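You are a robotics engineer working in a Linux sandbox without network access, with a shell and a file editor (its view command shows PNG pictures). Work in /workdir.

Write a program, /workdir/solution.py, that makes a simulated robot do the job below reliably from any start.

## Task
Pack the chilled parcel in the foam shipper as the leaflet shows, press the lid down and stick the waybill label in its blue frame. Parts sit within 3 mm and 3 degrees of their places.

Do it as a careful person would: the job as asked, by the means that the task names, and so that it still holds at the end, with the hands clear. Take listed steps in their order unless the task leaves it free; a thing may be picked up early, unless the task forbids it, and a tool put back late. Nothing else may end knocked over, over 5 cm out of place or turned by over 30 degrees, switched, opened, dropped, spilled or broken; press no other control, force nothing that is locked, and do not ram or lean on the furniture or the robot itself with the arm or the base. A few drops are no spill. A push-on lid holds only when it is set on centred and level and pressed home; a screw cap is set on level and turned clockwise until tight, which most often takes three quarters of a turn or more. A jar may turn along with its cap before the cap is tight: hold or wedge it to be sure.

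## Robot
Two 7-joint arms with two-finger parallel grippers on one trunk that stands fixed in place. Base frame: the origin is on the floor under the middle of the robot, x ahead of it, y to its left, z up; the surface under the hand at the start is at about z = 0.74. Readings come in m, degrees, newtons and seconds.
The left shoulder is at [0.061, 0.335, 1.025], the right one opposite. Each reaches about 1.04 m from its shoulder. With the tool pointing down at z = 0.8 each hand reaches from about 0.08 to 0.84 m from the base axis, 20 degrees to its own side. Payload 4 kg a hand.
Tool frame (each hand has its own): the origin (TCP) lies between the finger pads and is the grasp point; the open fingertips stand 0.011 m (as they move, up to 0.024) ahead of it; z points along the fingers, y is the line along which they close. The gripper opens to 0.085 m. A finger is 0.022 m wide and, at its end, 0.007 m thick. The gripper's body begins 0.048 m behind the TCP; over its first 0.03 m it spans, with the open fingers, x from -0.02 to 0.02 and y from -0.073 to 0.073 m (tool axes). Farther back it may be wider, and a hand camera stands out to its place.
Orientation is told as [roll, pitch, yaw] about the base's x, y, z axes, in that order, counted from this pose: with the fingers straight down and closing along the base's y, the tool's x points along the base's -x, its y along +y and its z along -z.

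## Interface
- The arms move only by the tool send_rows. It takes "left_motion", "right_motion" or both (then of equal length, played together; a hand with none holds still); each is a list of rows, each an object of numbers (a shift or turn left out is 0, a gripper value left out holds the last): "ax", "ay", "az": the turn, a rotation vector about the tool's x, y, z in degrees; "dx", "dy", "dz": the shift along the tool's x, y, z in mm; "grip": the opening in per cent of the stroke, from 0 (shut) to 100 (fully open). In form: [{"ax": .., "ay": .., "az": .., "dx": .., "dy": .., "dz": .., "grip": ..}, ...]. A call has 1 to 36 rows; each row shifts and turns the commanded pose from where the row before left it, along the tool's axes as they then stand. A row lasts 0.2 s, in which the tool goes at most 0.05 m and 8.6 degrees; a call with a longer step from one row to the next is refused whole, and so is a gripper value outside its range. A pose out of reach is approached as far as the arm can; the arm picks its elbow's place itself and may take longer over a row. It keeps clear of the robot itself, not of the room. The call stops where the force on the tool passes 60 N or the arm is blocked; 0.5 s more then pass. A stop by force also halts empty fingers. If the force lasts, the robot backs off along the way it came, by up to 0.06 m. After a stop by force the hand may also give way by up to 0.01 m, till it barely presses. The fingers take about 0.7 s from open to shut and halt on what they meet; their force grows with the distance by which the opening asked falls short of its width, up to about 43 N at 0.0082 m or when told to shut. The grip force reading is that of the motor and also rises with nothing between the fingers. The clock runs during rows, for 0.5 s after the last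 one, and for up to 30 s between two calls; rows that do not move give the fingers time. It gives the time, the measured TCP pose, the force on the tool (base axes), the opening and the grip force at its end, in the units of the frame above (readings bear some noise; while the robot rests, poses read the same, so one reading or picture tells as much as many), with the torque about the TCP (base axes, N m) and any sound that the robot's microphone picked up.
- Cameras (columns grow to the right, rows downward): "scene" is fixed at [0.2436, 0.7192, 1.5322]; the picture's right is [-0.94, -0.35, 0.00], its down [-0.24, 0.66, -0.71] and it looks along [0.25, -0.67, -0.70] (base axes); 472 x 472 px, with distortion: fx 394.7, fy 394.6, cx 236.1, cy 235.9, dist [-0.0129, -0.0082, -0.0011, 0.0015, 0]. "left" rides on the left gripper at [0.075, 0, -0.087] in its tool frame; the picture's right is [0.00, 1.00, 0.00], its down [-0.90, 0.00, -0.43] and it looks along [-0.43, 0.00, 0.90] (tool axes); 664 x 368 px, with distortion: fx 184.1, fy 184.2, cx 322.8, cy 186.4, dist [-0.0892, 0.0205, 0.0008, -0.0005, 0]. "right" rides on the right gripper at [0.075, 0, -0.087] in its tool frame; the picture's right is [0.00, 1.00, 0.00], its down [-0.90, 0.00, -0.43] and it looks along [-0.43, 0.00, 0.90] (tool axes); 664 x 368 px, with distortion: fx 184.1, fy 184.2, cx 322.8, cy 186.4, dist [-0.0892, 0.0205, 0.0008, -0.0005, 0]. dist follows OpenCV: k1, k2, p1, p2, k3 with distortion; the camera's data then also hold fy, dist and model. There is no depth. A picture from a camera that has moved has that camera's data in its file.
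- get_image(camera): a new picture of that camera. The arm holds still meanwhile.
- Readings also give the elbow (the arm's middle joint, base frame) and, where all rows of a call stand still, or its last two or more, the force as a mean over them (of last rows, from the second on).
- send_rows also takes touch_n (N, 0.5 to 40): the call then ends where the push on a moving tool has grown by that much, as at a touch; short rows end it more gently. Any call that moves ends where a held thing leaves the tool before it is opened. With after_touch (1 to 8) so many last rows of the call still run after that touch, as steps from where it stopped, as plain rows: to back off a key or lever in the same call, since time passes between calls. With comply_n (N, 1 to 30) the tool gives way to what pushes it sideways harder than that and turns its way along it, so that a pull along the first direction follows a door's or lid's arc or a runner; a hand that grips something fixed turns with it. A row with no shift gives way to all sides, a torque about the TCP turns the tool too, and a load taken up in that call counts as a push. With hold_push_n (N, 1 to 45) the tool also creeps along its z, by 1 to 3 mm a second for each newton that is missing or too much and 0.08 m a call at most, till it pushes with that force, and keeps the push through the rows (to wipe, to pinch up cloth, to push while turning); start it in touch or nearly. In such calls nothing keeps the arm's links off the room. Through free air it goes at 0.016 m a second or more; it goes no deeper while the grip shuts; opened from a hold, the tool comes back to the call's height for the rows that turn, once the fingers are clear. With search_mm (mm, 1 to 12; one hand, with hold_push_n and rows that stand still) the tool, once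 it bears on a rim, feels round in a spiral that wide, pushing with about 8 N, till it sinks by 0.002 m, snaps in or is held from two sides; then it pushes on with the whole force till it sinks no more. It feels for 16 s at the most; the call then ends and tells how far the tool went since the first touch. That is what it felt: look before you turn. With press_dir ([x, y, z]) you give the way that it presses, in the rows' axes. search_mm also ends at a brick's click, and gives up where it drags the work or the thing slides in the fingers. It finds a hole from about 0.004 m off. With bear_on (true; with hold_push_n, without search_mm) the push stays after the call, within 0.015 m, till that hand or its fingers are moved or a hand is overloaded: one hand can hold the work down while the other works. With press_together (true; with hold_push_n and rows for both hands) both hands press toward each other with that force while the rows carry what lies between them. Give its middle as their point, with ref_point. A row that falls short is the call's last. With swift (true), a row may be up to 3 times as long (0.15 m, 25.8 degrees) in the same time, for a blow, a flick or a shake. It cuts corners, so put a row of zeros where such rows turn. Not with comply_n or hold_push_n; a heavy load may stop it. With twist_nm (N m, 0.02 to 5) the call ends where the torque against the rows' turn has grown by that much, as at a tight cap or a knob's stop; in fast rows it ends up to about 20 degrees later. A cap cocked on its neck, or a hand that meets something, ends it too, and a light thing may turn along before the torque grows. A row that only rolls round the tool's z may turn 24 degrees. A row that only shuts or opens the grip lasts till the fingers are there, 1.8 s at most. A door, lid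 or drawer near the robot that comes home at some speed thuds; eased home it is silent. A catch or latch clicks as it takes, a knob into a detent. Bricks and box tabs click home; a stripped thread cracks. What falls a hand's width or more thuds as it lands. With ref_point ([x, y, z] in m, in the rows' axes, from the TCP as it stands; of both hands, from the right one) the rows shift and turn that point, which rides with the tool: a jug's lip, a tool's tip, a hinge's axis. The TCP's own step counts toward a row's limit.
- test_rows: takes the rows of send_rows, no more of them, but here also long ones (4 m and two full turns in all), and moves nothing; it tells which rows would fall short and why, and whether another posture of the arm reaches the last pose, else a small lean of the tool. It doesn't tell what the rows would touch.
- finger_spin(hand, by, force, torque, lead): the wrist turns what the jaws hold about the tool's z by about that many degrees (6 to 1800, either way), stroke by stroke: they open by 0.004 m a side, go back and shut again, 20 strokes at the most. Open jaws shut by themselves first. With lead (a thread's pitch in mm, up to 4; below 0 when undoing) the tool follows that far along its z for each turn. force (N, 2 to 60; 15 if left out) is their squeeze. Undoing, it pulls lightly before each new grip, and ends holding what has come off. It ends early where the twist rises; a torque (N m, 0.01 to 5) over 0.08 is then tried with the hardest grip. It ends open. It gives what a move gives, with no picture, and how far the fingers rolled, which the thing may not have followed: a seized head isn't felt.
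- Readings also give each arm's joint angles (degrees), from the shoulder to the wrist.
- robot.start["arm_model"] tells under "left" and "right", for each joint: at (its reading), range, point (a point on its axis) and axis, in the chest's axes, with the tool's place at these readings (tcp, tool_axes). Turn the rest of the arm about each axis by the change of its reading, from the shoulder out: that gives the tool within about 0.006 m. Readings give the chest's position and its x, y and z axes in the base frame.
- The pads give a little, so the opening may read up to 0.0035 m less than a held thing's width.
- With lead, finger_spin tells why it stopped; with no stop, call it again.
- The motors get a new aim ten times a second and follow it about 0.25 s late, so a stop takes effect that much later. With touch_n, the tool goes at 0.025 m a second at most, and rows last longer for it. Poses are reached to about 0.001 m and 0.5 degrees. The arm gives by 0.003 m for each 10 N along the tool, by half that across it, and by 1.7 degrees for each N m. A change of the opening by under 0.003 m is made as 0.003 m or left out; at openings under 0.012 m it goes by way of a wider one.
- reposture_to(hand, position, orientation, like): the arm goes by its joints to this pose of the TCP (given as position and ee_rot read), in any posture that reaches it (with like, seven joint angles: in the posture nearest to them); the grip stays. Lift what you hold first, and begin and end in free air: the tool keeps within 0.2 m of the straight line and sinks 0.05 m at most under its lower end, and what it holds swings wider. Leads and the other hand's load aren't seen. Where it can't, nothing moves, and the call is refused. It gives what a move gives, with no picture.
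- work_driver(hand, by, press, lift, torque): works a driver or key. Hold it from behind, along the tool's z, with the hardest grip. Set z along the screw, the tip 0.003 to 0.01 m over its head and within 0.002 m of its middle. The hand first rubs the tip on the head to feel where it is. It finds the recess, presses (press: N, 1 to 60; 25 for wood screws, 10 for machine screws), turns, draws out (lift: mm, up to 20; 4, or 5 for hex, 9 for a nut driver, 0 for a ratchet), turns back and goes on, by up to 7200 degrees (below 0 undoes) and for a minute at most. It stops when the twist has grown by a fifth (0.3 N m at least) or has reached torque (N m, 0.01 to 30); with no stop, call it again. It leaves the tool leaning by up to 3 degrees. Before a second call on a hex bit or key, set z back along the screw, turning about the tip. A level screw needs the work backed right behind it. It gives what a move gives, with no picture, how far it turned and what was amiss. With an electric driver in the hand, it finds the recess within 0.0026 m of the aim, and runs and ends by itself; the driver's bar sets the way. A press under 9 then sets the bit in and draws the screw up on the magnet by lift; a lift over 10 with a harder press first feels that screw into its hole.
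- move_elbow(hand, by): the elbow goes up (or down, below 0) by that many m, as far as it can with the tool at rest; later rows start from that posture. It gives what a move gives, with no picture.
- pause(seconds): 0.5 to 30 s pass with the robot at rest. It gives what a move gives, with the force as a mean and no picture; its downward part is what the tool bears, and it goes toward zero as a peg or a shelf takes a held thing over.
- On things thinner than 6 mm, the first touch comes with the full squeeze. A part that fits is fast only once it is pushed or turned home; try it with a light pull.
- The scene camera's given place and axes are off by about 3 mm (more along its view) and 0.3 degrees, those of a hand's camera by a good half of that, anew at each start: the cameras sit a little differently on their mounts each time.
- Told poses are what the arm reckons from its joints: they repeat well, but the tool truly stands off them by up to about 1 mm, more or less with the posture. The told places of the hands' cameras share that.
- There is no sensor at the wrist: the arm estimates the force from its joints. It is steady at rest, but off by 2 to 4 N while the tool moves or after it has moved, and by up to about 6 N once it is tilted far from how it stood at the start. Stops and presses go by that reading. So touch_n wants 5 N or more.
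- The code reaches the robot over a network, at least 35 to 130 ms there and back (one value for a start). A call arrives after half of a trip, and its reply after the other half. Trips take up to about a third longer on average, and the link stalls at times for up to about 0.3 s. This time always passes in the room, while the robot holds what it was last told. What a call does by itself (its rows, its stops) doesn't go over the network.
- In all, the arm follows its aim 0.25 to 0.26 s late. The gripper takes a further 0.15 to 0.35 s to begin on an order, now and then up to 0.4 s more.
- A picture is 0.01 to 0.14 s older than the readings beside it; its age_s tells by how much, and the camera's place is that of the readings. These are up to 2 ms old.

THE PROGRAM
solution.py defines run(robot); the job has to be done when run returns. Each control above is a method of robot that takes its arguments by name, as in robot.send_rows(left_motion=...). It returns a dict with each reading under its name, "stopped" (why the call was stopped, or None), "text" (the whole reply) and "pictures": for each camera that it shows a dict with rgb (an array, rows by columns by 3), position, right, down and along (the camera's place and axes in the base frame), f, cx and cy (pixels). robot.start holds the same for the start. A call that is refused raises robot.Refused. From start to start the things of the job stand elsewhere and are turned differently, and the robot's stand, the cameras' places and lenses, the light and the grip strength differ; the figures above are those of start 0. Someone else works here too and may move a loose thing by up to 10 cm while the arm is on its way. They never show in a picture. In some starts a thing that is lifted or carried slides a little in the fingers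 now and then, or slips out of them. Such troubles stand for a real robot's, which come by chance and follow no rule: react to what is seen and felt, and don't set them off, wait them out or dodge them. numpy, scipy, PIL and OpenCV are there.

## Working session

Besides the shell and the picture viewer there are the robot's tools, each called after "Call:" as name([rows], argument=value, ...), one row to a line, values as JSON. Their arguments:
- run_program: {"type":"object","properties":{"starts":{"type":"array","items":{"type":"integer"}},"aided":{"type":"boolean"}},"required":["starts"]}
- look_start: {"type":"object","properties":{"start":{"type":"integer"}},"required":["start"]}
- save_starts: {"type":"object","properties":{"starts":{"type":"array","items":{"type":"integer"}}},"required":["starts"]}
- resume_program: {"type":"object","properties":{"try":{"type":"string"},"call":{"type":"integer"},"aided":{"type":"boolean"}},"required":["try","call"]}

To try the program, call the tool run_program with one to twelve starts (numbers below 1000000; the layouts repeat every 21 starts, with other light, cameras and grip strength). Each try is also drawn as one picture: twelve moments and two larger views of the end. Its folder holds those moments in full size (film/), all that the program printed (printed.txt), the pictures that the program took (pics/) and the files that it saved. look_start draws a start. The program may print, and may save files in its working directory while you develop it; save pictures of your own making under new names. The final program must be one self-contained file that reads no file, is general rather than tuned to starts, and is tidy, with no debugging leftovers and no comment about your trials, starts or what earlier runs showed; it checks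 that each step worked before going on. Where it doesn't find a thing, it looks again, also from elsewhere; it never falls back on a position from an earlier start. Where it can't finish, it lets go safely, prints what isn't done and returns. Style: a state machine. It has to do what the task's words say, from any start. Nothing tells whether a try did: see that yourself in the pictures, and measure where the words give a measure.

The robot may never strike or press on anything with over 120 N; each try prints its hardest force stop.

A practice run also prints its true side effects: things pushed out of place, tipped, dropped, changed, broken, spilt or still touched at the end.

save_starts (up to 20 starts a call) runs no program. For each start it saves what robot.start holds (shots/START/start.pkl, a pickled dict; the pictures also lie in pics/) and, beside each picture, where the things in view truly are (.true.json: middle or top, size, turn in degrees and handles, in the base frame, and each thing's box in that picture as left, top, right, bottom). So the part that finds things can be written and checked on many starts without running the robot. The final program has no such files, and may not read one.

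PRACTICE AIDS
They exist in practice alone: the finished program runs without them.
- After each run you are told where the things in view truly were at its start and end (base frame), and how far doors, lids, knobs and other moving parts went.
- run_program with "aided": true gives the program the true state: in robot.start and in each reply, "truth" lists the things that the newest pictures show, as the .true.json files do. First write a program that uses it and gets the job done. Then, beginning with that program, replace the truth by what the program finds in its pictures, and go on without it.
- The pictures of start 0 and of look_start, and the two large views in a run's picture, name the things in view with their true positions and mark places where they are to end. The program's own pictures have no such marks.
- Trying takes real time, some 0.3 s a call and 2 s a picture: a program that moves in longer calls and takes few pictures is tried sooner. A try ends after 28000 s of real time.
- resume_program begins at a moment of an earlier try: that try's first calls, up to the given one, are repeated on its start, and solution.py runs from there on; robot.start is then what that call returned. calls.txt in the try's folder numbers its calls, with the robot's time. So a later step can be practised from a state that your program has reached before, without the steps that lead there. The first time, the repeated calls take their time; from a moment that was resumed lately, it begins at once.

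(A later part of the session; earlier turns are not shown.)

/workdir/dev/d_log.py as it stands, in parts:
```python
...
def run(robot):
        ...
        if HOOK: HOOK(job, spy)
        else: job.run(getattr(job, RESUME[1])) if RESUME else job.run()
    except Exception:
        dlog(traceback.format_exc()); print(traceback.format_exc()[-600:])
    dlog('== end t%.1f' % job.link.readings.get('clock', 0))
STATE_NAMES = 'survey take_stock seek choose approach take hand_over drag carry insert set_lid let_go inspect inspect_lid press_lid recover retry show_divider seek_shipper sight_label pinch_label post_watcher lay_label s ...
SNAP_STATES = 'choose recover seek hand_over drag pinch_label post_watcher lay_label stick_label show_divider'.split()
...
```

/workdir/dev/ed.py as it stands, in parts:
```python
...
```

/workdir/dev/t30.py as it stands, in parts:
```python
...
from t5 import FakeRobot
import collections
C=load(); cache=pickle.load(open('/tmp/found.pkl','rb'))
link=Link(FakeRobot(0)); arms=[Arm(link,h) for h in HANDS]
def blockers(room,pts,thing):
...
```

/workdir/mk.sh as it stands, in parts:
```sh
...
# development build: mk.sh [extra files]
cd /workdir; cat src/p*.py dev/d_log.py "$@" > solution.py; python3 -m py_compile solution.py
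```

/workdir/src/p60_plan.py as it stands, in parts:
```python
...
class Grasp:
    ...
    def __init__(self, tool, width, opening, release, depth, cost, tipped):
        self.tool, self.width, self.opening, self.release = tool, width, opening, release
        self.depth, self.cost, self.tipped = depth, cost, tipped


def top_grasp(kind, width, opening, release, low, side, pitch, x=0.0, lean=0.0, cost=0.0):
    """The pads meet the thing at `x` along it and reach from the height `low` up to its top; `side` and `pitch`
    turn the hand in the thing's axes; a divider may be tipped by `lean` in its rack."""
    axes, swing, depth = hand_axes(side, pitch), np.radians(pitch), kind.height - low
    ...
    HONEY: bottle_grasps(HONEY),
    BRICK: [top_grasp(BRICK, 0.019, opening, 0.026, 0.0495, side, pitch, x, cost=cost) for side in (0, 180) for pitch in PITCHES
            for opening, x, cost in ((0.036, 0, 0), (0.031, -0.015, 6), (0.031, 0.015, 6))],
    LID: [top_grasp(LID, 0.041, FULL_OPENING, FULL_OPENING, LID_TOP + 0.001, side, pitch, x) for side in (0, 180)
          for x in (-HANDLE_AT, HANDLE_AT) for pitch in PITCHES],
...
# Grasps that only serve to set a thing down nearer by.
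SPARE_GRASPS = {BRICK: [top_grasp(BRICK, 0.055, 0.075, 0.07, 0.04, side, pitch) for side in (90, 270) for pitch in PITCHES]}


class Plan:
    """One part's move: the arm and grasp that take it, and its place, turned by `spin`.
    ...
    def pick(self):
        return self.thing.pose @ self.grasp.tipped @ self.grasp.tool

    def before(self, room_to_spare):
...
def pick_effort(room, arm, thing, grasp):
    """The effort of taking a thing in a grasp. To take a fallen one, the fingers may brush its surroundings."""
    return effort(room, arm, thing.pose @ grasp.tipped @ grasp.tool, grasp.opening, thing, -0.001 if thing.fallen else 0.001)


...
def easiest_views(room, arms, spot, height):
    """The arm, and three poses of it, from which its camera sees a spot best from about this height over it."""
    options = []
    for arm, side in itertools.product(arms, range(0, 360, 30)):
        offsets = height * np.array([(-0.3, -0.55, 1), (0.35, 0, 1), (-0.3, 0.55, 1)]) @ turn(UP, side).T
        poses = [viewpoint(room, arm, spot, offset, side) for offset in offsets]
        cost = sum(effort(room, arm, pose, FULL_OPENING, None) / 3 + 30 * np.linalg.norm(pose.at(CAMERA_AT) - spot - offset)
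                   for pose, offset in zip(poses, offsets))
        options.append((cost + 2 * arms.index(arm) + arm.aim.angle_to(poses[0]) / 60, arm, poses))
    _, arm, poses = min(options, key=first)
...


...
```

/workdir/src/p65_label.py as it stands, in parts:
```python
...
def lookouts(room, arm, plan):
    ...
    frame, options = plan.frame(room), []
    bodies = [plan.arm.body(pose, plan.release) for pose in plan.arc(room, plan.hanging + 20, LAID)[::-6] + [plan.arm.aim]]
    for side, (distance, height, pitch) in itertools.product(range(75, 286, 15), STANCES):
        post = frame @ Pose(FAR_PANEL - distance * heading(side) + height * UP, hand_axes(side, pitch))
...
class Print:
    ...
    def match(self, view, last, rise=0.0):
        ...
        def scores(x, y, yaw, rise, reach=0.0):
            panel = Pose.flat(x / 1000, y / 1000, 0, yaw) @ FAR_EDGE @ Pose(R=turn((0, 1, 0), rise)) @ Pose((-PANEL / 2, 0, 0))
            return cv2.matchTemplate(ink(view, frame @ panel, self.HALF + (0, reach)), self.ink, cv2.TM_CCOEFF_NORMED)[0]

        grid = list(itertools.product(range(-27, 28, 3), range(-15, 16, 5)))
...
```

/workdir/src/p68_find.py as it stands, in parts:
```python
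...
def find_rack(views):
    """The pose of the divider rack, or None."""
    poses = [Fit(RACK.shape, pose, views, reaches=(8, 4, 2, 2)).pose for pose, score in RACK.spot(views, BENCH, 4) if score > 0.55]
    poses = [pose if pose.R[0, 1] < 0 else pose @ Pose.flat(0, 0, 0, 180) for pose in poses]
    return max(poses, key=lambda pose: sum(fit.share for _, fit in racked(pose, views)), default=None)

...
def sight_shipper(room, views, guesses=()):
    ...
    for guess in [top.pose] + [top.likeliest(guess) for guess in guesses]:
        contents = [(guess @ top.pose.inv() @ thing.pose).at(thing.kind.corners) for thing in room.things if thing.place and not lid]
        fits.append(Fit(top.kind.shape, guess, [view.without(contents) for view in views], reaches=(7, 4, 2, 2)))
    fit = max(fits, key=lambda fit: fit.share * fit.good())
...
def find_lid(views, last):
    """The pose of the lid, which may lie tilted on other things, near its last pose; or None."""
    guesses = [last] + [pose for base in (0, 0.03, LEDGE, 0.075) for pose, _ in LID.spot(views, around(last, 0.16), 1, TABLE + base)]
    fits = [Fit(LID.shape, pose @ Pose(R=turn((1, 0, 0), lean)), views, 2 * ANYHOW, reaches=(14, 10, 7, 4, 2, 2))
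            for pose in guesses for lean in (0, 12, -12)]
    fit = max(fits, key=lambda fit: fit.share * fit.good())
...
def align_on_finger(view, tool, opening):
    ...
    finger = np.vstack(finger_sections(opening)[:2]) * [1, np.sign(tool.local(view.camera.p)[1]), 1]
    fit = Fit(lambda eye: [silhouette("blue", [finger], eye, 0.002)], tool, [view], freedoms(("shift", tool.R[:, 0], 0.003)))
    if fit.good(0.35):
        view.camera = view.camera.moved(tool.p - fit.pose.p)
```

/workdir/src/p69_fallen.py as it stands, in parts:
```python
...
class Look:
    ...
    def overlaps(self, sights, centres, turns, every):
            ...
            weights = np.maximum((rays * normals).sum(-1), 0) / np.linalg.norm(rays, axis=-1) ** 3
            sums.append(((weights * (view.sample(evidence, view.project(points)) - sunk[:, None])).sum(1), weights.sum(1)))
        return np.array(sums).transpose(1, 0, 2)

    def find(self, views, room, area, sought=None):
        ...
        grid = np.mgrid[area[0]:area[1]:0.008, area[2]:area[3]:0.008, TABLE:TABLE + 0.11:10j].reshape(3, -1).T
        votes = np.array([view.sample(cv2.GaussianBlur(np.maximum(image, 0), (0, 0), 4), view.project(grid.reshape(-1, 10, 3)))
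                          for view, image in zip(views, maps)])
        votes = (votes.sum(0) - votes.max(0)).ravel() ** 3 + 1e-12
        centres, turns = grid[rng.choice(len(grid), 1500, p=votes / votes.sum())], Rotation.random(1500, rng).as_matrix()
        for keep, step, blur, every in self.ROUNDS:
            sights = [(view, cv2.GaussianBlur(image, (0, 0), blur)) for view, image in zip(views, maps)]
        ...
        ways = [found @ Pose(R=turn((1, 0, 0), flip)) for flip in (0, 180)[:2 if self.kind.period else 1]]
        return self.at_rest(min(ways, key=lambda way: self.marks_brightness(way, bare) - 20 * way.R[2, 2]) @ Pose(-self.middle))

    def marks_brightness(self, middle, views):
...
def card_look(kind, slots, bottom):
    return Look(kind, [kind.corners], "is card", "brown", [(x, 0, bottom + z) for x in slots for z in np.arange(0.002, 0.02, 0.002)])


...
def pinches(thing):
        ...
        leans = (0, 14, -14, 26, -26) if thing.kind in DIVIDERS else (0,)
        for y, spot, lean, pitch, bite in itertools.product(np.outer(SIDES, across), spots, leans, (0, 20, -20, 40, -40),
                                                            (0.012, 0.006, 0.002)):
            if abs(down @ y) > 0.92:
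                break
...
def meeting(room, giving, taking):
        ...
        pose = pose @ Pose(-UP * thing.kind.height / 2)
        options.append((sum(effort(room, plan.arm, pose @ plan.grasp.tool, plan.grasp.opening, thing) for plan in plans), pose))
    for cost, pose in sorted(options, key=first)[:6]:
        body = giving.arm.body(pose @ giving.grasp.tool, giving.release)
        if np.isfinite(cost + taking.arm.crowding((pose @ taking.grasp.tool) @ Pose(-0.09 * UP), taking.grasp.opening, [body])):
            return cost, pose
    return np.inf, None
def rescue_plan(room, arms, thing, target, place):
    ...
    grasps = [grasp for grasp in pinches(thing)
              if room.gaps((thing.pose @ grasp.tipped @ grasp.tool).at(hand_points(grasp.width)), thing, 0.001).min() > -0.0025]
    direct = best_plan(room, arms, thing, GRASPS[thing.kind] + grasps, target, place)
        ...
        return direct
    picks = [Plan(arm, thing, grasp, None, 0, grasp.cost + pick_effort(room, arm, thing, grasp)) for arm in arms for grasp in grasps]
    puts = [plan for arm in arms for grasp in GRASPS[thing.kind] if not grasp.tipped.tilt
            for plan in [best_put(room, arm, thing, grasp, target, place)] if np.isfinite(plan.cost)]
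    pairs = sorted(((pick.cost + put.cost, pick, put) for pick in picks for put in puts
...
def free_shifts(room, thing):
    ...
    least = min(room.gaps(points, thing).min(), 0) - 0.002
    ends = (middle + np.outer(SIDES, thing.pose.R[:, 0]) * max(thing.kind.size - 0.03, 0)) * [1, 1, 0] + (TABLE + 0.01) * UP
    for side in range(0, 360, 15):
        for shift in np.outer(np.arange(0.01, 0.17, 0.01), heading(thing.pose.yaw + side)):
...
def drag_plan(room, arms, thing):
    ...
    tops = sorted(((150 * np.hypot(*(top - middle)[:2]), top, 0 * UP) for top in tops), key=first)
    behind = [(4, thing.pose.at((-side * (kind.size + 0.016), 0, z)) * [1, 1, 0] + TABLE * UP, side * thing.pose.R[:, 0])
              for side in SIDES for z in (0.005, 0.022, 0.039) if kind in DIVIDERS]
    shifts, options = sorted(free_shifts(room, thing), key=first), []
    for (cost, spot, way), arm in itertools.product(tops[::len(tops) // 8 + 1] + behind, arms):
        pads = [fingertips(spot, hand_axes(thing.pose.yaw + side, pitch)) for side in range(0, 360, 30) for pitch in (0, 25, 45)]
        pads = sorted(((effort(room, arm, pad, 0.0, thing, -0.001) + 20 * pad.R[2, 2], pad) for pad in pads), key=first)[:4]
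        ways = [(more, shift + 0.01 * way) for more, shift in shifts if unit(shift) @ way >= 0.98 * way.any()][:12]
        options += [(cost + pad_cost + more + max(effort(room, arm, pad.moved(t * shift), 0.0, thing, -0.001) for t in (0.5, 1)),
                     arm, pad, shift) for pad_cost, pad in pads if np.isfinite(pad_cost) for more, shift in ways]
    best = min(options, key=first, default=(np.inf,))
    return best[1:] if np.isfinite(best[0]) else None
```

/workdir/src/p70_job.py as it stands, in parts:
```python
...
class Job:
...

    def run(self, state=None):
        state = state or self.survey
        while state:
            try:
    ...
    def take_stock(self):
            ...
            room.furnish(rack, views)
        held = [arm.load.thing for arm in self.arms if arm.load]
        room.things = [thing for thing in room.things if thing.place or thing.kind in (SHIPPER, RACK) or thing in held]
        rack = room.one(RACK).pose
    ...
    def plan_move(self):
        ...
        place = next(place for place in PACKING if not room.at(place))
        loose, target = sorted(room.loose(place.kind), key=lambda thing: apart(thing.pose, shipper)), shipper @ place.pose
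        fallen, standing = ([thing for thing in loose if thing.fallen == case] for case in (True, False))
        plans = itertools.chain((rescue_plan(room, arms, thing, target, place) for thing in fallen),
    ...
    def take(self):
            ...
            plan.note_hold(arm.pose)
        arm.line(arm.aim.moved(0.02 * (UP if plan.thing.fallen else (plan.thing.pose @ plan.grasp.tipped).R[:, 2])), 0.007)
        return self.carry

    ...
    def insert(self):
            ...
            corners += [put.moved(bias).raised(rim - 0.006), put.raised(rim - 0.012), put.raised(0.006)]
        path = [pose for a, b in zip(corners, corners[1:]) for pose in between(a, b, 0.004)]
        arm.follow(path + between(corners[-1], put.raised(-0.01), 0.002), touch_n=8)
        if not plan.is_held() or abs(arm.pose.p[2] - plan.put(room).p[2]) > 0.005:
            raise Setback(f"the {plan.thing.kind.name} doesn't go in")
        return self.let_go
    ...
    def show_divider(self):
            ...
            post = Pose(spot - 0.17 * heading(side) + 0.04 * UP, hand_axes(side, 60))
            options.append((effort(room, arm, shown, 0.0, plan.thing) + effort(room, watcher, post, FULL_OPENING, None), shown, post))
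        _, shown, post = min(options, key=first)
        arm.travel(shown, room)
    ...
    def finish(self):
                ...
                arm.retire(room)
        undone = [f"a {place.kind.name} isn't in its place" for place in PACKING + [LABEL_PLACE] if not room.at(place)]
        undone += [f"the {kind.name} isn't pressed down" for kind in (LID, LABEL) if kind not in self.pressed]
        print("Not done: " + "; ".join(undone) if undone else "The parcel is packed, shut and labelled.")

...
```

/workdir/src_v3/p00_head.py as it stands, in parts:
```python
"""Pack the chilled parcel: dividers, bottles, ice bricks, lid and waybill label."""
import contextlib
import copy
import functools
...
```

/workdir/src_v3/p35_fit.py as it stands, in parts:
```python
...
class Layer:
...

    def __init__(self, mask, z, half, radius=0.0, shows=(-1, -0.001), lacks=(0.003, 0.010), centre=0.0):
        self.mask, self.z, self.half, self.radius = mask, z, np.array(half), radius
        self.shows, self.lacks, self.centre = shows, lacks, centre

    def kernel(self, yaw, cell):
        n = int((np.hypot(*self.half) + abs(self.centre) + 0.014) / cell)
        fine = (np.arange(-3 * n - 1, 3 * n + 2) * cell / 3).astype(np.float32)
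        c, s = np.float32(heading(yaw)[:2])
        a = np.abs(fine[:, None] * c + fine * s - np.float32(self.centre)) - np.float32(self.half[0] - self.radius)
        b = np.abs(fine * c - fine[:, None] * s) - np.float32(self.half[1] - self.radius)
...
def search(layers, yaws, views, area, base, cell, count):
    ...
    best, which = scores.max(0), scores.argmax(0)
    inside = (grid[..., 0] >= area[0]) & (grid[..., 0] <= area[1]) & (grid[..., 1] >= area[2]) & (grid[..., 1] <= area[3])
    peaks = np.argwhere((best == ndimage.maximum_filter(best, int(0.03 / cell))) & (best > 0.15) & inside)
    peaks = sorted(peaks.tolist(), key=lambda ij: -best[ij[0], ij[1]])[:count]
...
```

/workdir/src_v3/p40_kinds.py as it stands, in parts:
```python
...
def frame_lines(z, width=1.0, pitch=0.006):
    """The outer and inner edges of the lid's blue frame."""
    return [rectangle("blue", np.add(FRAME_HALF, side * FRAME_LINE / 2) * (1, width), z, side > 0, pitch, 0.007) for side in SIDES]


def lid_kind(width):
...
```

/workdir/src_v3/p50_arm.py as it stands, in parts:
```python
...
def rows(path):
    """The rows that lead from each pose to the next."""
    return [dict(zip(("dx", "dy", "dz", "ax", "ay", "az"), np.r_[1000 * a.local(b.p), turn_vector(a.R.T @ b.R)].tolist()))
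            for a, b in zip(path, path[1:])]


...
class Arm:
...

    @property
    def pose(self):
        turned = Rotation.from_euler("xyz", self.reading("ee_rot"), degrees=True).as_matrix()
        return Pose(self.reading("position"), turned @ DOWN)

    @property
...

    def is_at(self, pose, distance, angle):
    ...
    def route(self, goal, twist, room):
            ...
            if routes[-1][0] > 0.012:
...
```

```bash
cd /workdir; rm -rf src_v4; cp -r src src_v4; cd dev; python3 - <<'E'
from ed import *
sub('src/p00_head.py',("import contextlib\n","import collections\nimport contextlib\n"))
sub('src/p35_fit.py',
("""    inside = (grid[..., 0] >= area[0]) & (grid[..., 0] <= area[1]) & (grid[..., 1] >= area[2]) & (grid[..., 1] <= area[3])
""","""    inside = ((grid[..., :2] >= area[::2]) & (grid[..., :2] <= area[1::2])).all(-1)
"""),
(", lacks=(0.003, 0.010), centre=0.0):",", lacks=(0.003, 0.010)):"),
("        self.shows, self.lacks, self.centre = shows, lacks, centre\n","        self.shows, self.lacks = shows, lacks\n"),
("(np.hypot(*self.half) + abs(self.centre) + 0.014)","(np.hypot(*self.half) + 0.014)"),
("fine * s - np.float32(self.centre))","fine * s)"))
sub('src/p40_kinds.py',
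("""    return [rectangle("blue", np.add(FRAME_HALF, side * FRAME_LINE / 2) * (1, width), z, side > 0, pitch, 0.007) for side in SIDES]
""","""    return [rectangle("blue", np.add(FRAME_HALF, side * FRAME_LINE / 2) * (1, width), z, side > 0, pitch, 0.007)
            for side in SIDES]
"""))
sub('src/p50_arm.py',
("""    return [dict(zip(("dx", "dy", "dz", "ax", "ay", "az"), np.r_[1000 * a.local(b.p), turn_vector(a.R.T @ b.R)].tolist()))
            for a, b in zip(path, path[1:])]
""","""    steps = (np.r_[1000 * a.local(b.p), turn_vector(a.R.T @ b.R)] for a, b in zip(path, path[1:]))
    return [dict(zip(("dx", "dy", "dz", "ax", "ay", "az"), step.tolist())) for step in steps]
"""),
("""            routes.append((min(room.gaps(pose.at(self.shape()), self.load and self.load.thing).min() for pose in across), across))
""","""            routes.append((min(room.gaps(pose.at(self.shape()), self.held).min() for pose in across), across))
"""),
("room.highest(self.load and self.load.thing)","room.highest(self.held)"),
("room.gaps(goal.at(hand_points(opening)), self.load and self.load.thing)","room.gaps(goal.at(hand_points(opening)), self.held)"),
("""    def is_at(self""","""    @property
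    def held(self):
        return self.load and self.load.thing

    def is_at(self"""),
("""            path = [pose for a, b in zip(corners, corners[1:]) if np.linalg.norm(a.p - b.p) > 2e-4 or a.angle_to(b) > 0.1
                    for pose in between(a, b, 0.048 if b in across[1:] else 0.03)] or [goal]
""","""            path = [pose for a, b in zip(corners, corners[1:])
                    if np.linalg.norm(a.p - b.p) > 2e-4 or a.angle_to(b) > 0.1
                    for pose in between(a, b, 0.048 if b in across[1:] else 0.03)] or [goal]
"""))
sub('src/p60_plan.py',
("""    BRICK: [top_grasp(BRICK, 0.019, opening, 0.026, 0.0495, side, pitch, x, cost=cost) for side in (0, 180) for pitch in PITCHES
""","""    BRICK: [top_grasp(BRICK, 0.019, opening, 0.026, 0.0495, side, pitch, x, cost=cost)
            for side in (0, 180) for pitch in PITCHES
"""),
("""SPARE_GRASPS = {BRICK: [top_grasp(BRICK, 0.055, 0.075, 0.07, 0.04, side, pitch) for side in (90, 270) for pitch in PITCHES]}
""","""SPARE_GRASPS = {
    BRICK: [top_grasp(BRICK, 0.055, 0.075, 0.07, 0.04, side, pitch) for side in (90, 270) for pitch in PITCHES],
}
"""),
("""    return effort(room, arm, thing.pose @ grasp.tipped @ grasp.tool, grasp.opening, thing, -0.001 if thing.fallen else 0.001)
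""","""    return effort(room, arm, grasp.on(thing), grasp.opening, thing, -0.001 if thing.fallen else 0.001)
"""),
("""        self.depth, self.cost, self.tipped = depth, cost, tipped
""","""        self.depth, self.cost, self.tipped = depth, cost, tipped

    def on(self, thing):
        \"\"\"The hand's pose as it takes the thing.\"\"\"
        return thing.pose @ self.tipped @ self.tool
"""),
("        return self.thing.pose @ self.grasp.tipped @ self.grasp.tool\n","        return self.grasp.on(self.thing)\n"),
("""        cost = sum(effort(room, arm, pose, FULL_OPENING, None) / 3 + 30 * np.linalg.norm(pose.at(CAMERA_AT) - spot - offset)
                   for pose, offset in zip(poses, offsets))
""","""        cost = sum(effort(room, arm, pose, FULL_OPENING, None) / 3 + 30 * np.linalg.norm(pose.at(CAMERA_AT) - eye)
                   for pose, eye in zip(poses, spot + offsets))
"""))
sub('src/p65_label.py',
("""    bodies = [plan.arm.body(pose, plan.release) for pose in plan.arc(room, plan.hanging + 20, LAID)[::-6] + [plan.arm.aim]]
""","""    sweep = plan.arc(room, plan.hanging + 20, LAID)[::-6] + [plan.arm.aim]
    bodies = [plan.arm.body(pose, plan.release) for pose in sweep]
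"""),
("""            panel = Pose.flat(x / 1000, y / 1000, 0, yaw) @ FAR_EDGE @ Pose(R=turn((0, 1, 0), rise)) @ Pose((-PANEL / 2, 0, 0))
            return cv2.matchTemplate(ink(view, frame @ panel, self.HALF + (0, reach)), self.ink, cv2.TM_CCOEFF_NORMED)[0]
""","""            edge = frame @ Pose.flat(x / 1000, y / 1000, 0, yaw) @ FAR_EDGE @ Pose(R=turn((0, 1, 0), rise))
            seen = ink(view, edge @ Pose((-PANEL / 2, 0, 0)), self.HALF + (0, reach))
            return cv2.matchTemplate(seen, self.ink, cv2.TM_CCOEFF_NORMED)[0]
"""))
sub('src/p68_find.py',
("""    poses = [Fit(RACK.shape, pose, views, reaches=(8, 4, 2, 2)).pose for pose, score in RACK.spot(views, BENCH, 4) if score > 0.55]
""","""    poses = [Fit(RACK.shape, pose, views, reaches=(8, 4, 2, 2)).pose
             for pose, score in RACK.spot(views, BENCH, 4) if score > 0.55]
"""),
("""        contents = [(guess @ top.pose.inv() @ thing.pose).at(thing.kind.corners) for thing in room.things if thing.place and not lid]
""","""        contents = [guess.at(top.pose.local(thing.corners())) for thing in room.things if thing.place and not lid]
"""),
("""    guesses = [last] + [pose for base in (0, 0.03, LEDGE, 0.075) for pose, _ in LID.spot(views, around(last, 0.16), 1, TABLE + base)]
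""","""    guesses = [last] + [pose for base in (0, 0.03, LEDGE, 0.075)
                        for pose, _ in LID.spot(views, around(last, 0.16), 1, TABLE + base)]
"""),
("""    fit = Fit(lambda eye: [silhouette("blue", [finger], eye, 0.002)], tool, [view], freedoms(("shift", tool.R[:, 0], 0.003)))
""","""    sideways = freedoms(("shift", tool.R[:, 0], 0.003))
    fit = Fit(lambda eye: [silhouette("blue", [finger], eye, 0.002)], tool, [view], sideways)
"""))
sub('src/p69_fallen.py',
("""            sums.append(((weights * (view.sample(evidence, view.project(points)) - sunk[:, None])).sum(1), weights.sum(1)))
""","""            values = view.sample(evidence, view.project(points)) - sunk[:, None]
            sums.append(((weights * values).sum(1), weights.sum(1)))
"""),
("""        votes = np.array([view.sample(cv2.GaussianBlur(np.maximum(image, 0), (0, 0), 4), view.project(grid.reshape(-1, 10, 3)))
                          for view, image in zip(views, maps)])
""","""        blurred = [cv2.GaussianBlur(np.maximum(image, 0), (0, 0), 4) for image in maps]
        votes = np.array([view.sample(image, view.project(grid.reshape(-1, 10, 3))) for view, image in zip(views, blurred)])
"""),
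("""        centres, turns = grid[rng.choice(len(grid), 1500, p=votes / votes.sum())], Rotation.random(1500, rng).as_matrix()
""","""        centres = grid[rng.choice(len(grid), 1500, p=votes / votes.sum())]
        turns = Rotation.random(1500, rng).as_matrix()
"""),
("""        return self.at_rest(min(ways, key=lambda way: self.marks_brightness(way, bare) - 20 * way.R[2, 2]) @ Pose(-self.middle))
""","""        found = min(ways, key=lambda way: self.marks_brightness(way, bare) - 20 * way.R[2, 2])
        return self.at_rest(found @ Pose(-self.middle))
"""),
("""    return Look(kind, [kind.corners], "is card", "brown", [(x, 0, bottom + z) for x in slots for z in np.arange(0.002, 0.02, 0.002)])
""","""    \"\"\"A divider's marks are its slots, which begin at the height `bottom`.\"\"\"
    marks = [(x, 0, bottom + z) for x in slots for z in np.arange(0.002, 0.02, 0.002)]
    return Look(kind, [kind.corners], "is card", "brown", marks)
"""),
("""        for y, spot, lean, pitch, bite in itertools.product(np.outer(SIDES, across), spots, leans, (0, 20, -20, 40, -40),
                                                            (0.012, 0.006, 0.002)):
""","""        for y, spot, lean, pitch, bite in itertools.product(np.outer(SIDES, across), spots, leans,
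                                                            (0, 20, -20, 40, -40), (0.012, 0.006, 0.002)):
"""),
("""        options.append((sum(effort(room, plan.arm, pose @ plan.grasp.tool, plan.grasp.opening, thing) for plan in plans), pose))
""","""        cost = sum(effort(room, plan.arm, pose @ plan.grasp.tool, plan.grasp.opening, thing) for plan in plans)
        options.append((cost, pose))
"""),
("""        if np.isfinite(cost + taking.arm.crowding((pose @ taking.grasp.tool) @ Pose(-0.09 * UP), taking.grasp.opening, [body])):
""","""        coming = pose @ taking.grasp.tool @ Pose(-0.09 * UP)
        if np.isfinite(cost + taking.arm.crowding(coming, taking.grasp.opening, [body])):
"""),
("""room.gaps((thing.pose @ grasp.tipped @ grasp.tool).at(hand_points(grasp.width))""","""room.gaps(grasp.on(thing).at(hand_points(grasp.width))"""),
("""    picks = [Plan(arm, thing, grasp, None, 0, grasp.cost + pick_effort(room, arm, thing, grasp)) for arm in arms for grasp in grasps]
""","""    picks = [Plan(arm, thing, grasp, None, 0, grasp.cost + pick_effort(room, arm, thing, grasp))
             for arm in arms for grasp in grasps]
"""),
("""    options = []
    for cost, pick, put in itertools.islice((pair for pair in pairs if hands_apart(pair[1].grasp, pair[2].grasp) > 0.015), 24):
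""","""    pairs, options = (pair for pair in pairs if hands_apart(pair[1].grasp, pair[2].grasp) > 0.015), []
    for cost, pick, put in itertools.islice(pairs, 24):
"""),
("""    ends = (middle + np.outer(SIDES, thing.pose.R[:, 0]) * max(thing.kind.size - 0.03, 0)) * [1, 1, 0] + (TABLE + 0.01) * UP
""","""    ends = middle + np.outer(SIDES, thing.pose.R[:, 0]) * max(thing.kind.size - 0.03, 0)
    ends[:, 2] = TABLE + 0.01
"""),
("""    behind = [(4, thing.pose.at((-side * (kind.size + 0.016), 0, z)) * [1, 1, 0] + TABLE * UP, side * thing.pose.R[:, 0])
""","""    behind = [(4, np.r_[thing.pose.at((-side * (kind.size + 0.016), 0, z))[:2], TABLE], side * thing.pose.R[:, 0])
"""),
("""    for (cost, spot, way), arm in itertools.product(tops[::len(tops) // 8 + 1] + behind, arms):
        pads = [fingertips(spot, hand_axes(thing.pose.yaw + side, pitch)) for side in range(0, 360, 30) for pitch in (0, 25, 45)]
        pads = sorted(((effort(room, arm, pad, 0.0, thing, -0.001) + 20 * pad.R[2, 2], pad) for pad in pads), key=first)[:4]
""","""    for (cost, spot, way), arm in itertools.product(tops[::len(tops) // 8 + 1] + behind, arms):
        strain = functools.partial(effort, room, arm, opening=0.0, thing=thing, least_gap=-0.001)
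        pads = [fingertips(spot, hand_axes(thing.pose.yaw + side, pitch))
                for side in range(0, 360, 30) for pitch in (0, 25, 45)]
        pads = sorted(((strain(pad) + 20 * pad.R[2, 2], pad) for pad in pads), key=first)[:4]
"""),
("""        options += [(cost + pad_cost + more + max(effort(room, arm, pad.moved(t * shift), 0.0, thing, -0.001) for t in (0.5, 1)),
                     arm, pad, shift) for pad_cost, pad in pads if np.isfinite(pad_cost) for more, shift in ways]
""","""        options += [(cost + pad_cost + more + max(strain(pad.moved(t * shift)) for t in (0.5, 1)), arm, pad, shift)
                    for pad_cost, pad in pads if np.isfinite(pad_cost) for more, shift in ways]
"""))
sub('src/p70_job.py',
("""        loose, target = sorted(room.loose(place.kind), key=lambda thing: apart(thing.pose, shipper)), shipper @ place.pose
""","""        loose = sorted(room.loose(place.kind), key=lambda thing: apart(thing.pose, shipper))
        target = shipper @ place.pose
"""),
("""        arm.line(arm.aim.moved(0.02 * (UP if plan.thing.fallen else (plan.thing.pose @ plan.grasp.tipped).R[:, 2])), 0.007)
""","""        way_out = UP if plan.thing.fallen else (plan.thing.pose @ plan.grasp.tipped).R[:, 2]
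        arm.line(arm.aim.moved(0.02 * way_out), 0.007)
"""),
("""            options.append((effort(room, arm, shown, 0.0, plan.thing) + effort(room, watcher, post, FULL_OPENING, None), shown, post))
""","""            cost = effort(room, arm, shown, 0.0, plan.thing) + effort(room, watcher, post, FULL_OPENING, None)
            options.append((cost, shown, post))
"""),
("        held = [arm.load.thing for arm in self.arms if arm.load]\n","        held = [arm.held for arm in self.arms]\n"),
("""    def run(self, state=None):
        state = state or self.survey
""","""    def run(self):
        state = self.survey
"""),
("""        undone = [f"a {place.kind.name} isn't in its place" for place in PACKING + [LABEL_PLACE] if not room.at(place)]
        undone += [f"the {kind.name} isn't pressed down" for kind in (LID, LABEL) if kind not in self.pressed]
""","""        missing = collections.Counter(place.kind for place in PACKING + [LABEL_PLACE] if not room.at(place))
        undone = [f"{kind.name} not in place ({count} of {STOCK[kind]})" for kind, count in missing.items()]
        undone += [f"{kind.name} not pressed down" for kind in (LID, LABEL) if kind not in self.pressed]
"""))
sub('dev/d_log.py',("""        else: job.run(getattr(job, RESUME[1])) if RESUME else job.run()
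""","""        else: run_from(job, RESUME[1]) if RESUME else job.run()
"""),("STATE_NAMES = ","""def run_from(job, name):
    real = job.survey
    def once():
        job.survey = real
        return getattr(job, name)
    job.survey = once
    job.run()
STATE_NAMES = """))
E
cd ..; grep -n '.\{121,\}' src/p*.py; grep -l "job.run(" dev/*; ./mk.sh; cd dev; python3 t35.py none 0 3,13,19; python3 t29.py 0,1 2>&1 | tail -5; sed -n 1,40p t29.py
```

```text
src/p69_fallen.py:59:        votes = np.array([view.sample(image, view.project(grid.reshape(-1, 10, 3))) for view, image in zip(views, blurred)])
dev/d_log.py
dev/mkfd.sh
dev/pull.py
dev/x11.py
dev/x12.py
dev/x14.py
dev/x15.py
dev/x17.py
dev/x31.py
3  3s lL12 sL0 sL0 hR0 hR0 cR0 cR0 cR0 cR0 iL0 iL10 iL0 iL30 lL0 P0 Lr0/44 w27 P0 
13  4s lR12 sR0 sR0 hR-15 hR0 cR0 cR0 cR0 cR0 iL20 iL10 iL10 iL30x lL0 P0 Lr0/44 w52 P0 
19  4s lR24 sR12 sR12 hR0 hR0 cR0 cR12 cR12 cR0 iR10 iL10 iL0 iL0 lL0 P0 Lr0/44 w53 P10 
0 long  tilt 18 z 24 [ 0.73 -0.07] 2.3s ('left', 'w3 z[0.0, 0.0, -1.0] c3', 'tilt 18', 3, None)
1 ice b tilt 90 z 9 [0.55 0.28] 3.6s ('left', 'w55 z[0.0, -0.9, -0.3] c3', 'tilt 20', 4, ('w19 z[0.0, 0.0, -1.0] c0', 9))
from fd import *
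from t5 import FakeRobot
import sys
C=load(); sel=sys.argv[1]
link=Link(FakeRobot(0)); arms=[Arm(link,h) for h in HANDS]
cache={}
if os.path.exists('/tmp/found.pkl'): cache=pickle.load(open('/tmp/found.pkl','rb'))
def desc(g): 
    return 'w%d z%s c%.0f'%(g.width*1000,np.round(g.tool.R[:,2],1).tolist(),g.cost)
for i,c in enumerate(C):
    if sel=='div' and 'div' not in c['kind'] or sel=='rest' and ('div' in c['kind'] or c['true']['tilt']<5) or sel not in('div','rest') and str(i) not in sel.split(','): continue
    if any(e['name'][-7:]==c['kind'][-7:] and np.linalg.norm(np.array(e['centre'])-c['spot'])<0.25 for e in c['earlier']): continue
    room=room_of(c); K=c['K']; t=c['true']
    for th in room.things: th.fallen=False
    if i not in cache:
        pose=LOOKS[K].find(c['views'],room,around(Pose(c['spot']),0.35 if i==7 else 0.18)); cache[i]=pose and (pose.p,pose.R); pickle.dump(cache,open('/tmp/found.pkl','wb'))
    if not cache[i]: print(i,'none'); continue
    pose=Pose(*cache[i]); thing=Thing(K,pose); thing.fallen=True; room.things.append(thing)
    k=[j for j,p in enumerate(PACKING) if p.kind is K][0]; sh=room.one(SHIPPER).pose
    for p in PACKING[:k]:
        loose=[x for x in room.loose(p.kind)]
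        th=loose[0] if loose else Thing(p.kind,Pose())
        if not loose: room.things.append(th)
        th.pose,th.place=sh@p.pose,p
    t0=time.time(); plan=rescue_plan(room,arms,thing,sh@PACKING[k].pose,PACKING[k])
    print(i,c['kind'][:5],'tilt %.0f'%pose.tilt,'z %.0f'%(1000*(thing.middle()[2]-TABLE)),np.round(thing.middle()[:2],2),'%.1fs'%(time.time()-t0),plan and (plan.arm.hand,desc(plan.grasp),'tilt %.0f'%(180-plan.pick().tilt),round(plan.cost),plan.sequel and (desc(plan.sequel.grasp),round(plan.sequel.cost))),flush=True)
    if not plan:
        t0=time.time(); d=drag_plan(room,arms,thing); print('    drag %.1fs'%(time.time()-t0),d and (d[0].hand,(d[1].at(tip_ahead(0)*UP)-thing.middle()).round(3),round(180-d[1].tilt),d[2].round(3)))
```

```bash
cd /workdir/dev; python3 - <<'E'
from ed import *
sub('src/p69_fallen.py',("""        blurred = [cv2.GaussianBlur(np.maximum(image, 0), (0, 0), 4) for image in maps]
        votes = np.array([view.sample(image, view.project(grid.reshape(-1, 10, 3))) for view, image in zip(views, blurred)])
""","""        columns, blurred = grid.reshape(-1, 10, 3), [cv2.GaussianBlur(image.clip(0), (0, 0), 4) for image in maps]
        votes = np.array([view.sample(image, view.project(columns)) for view, image in zip(views, blurred)])
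"""))
E
sed -i 's/job.run(\([a-z.]*\)\.\([a-z_]*\))/run_from(job, "\2")/' mkfd.sh; grep -n run_from mkfd.sh; cd ..; ./mk.sh
```

```text
14:    run_from(job, "seek")
```

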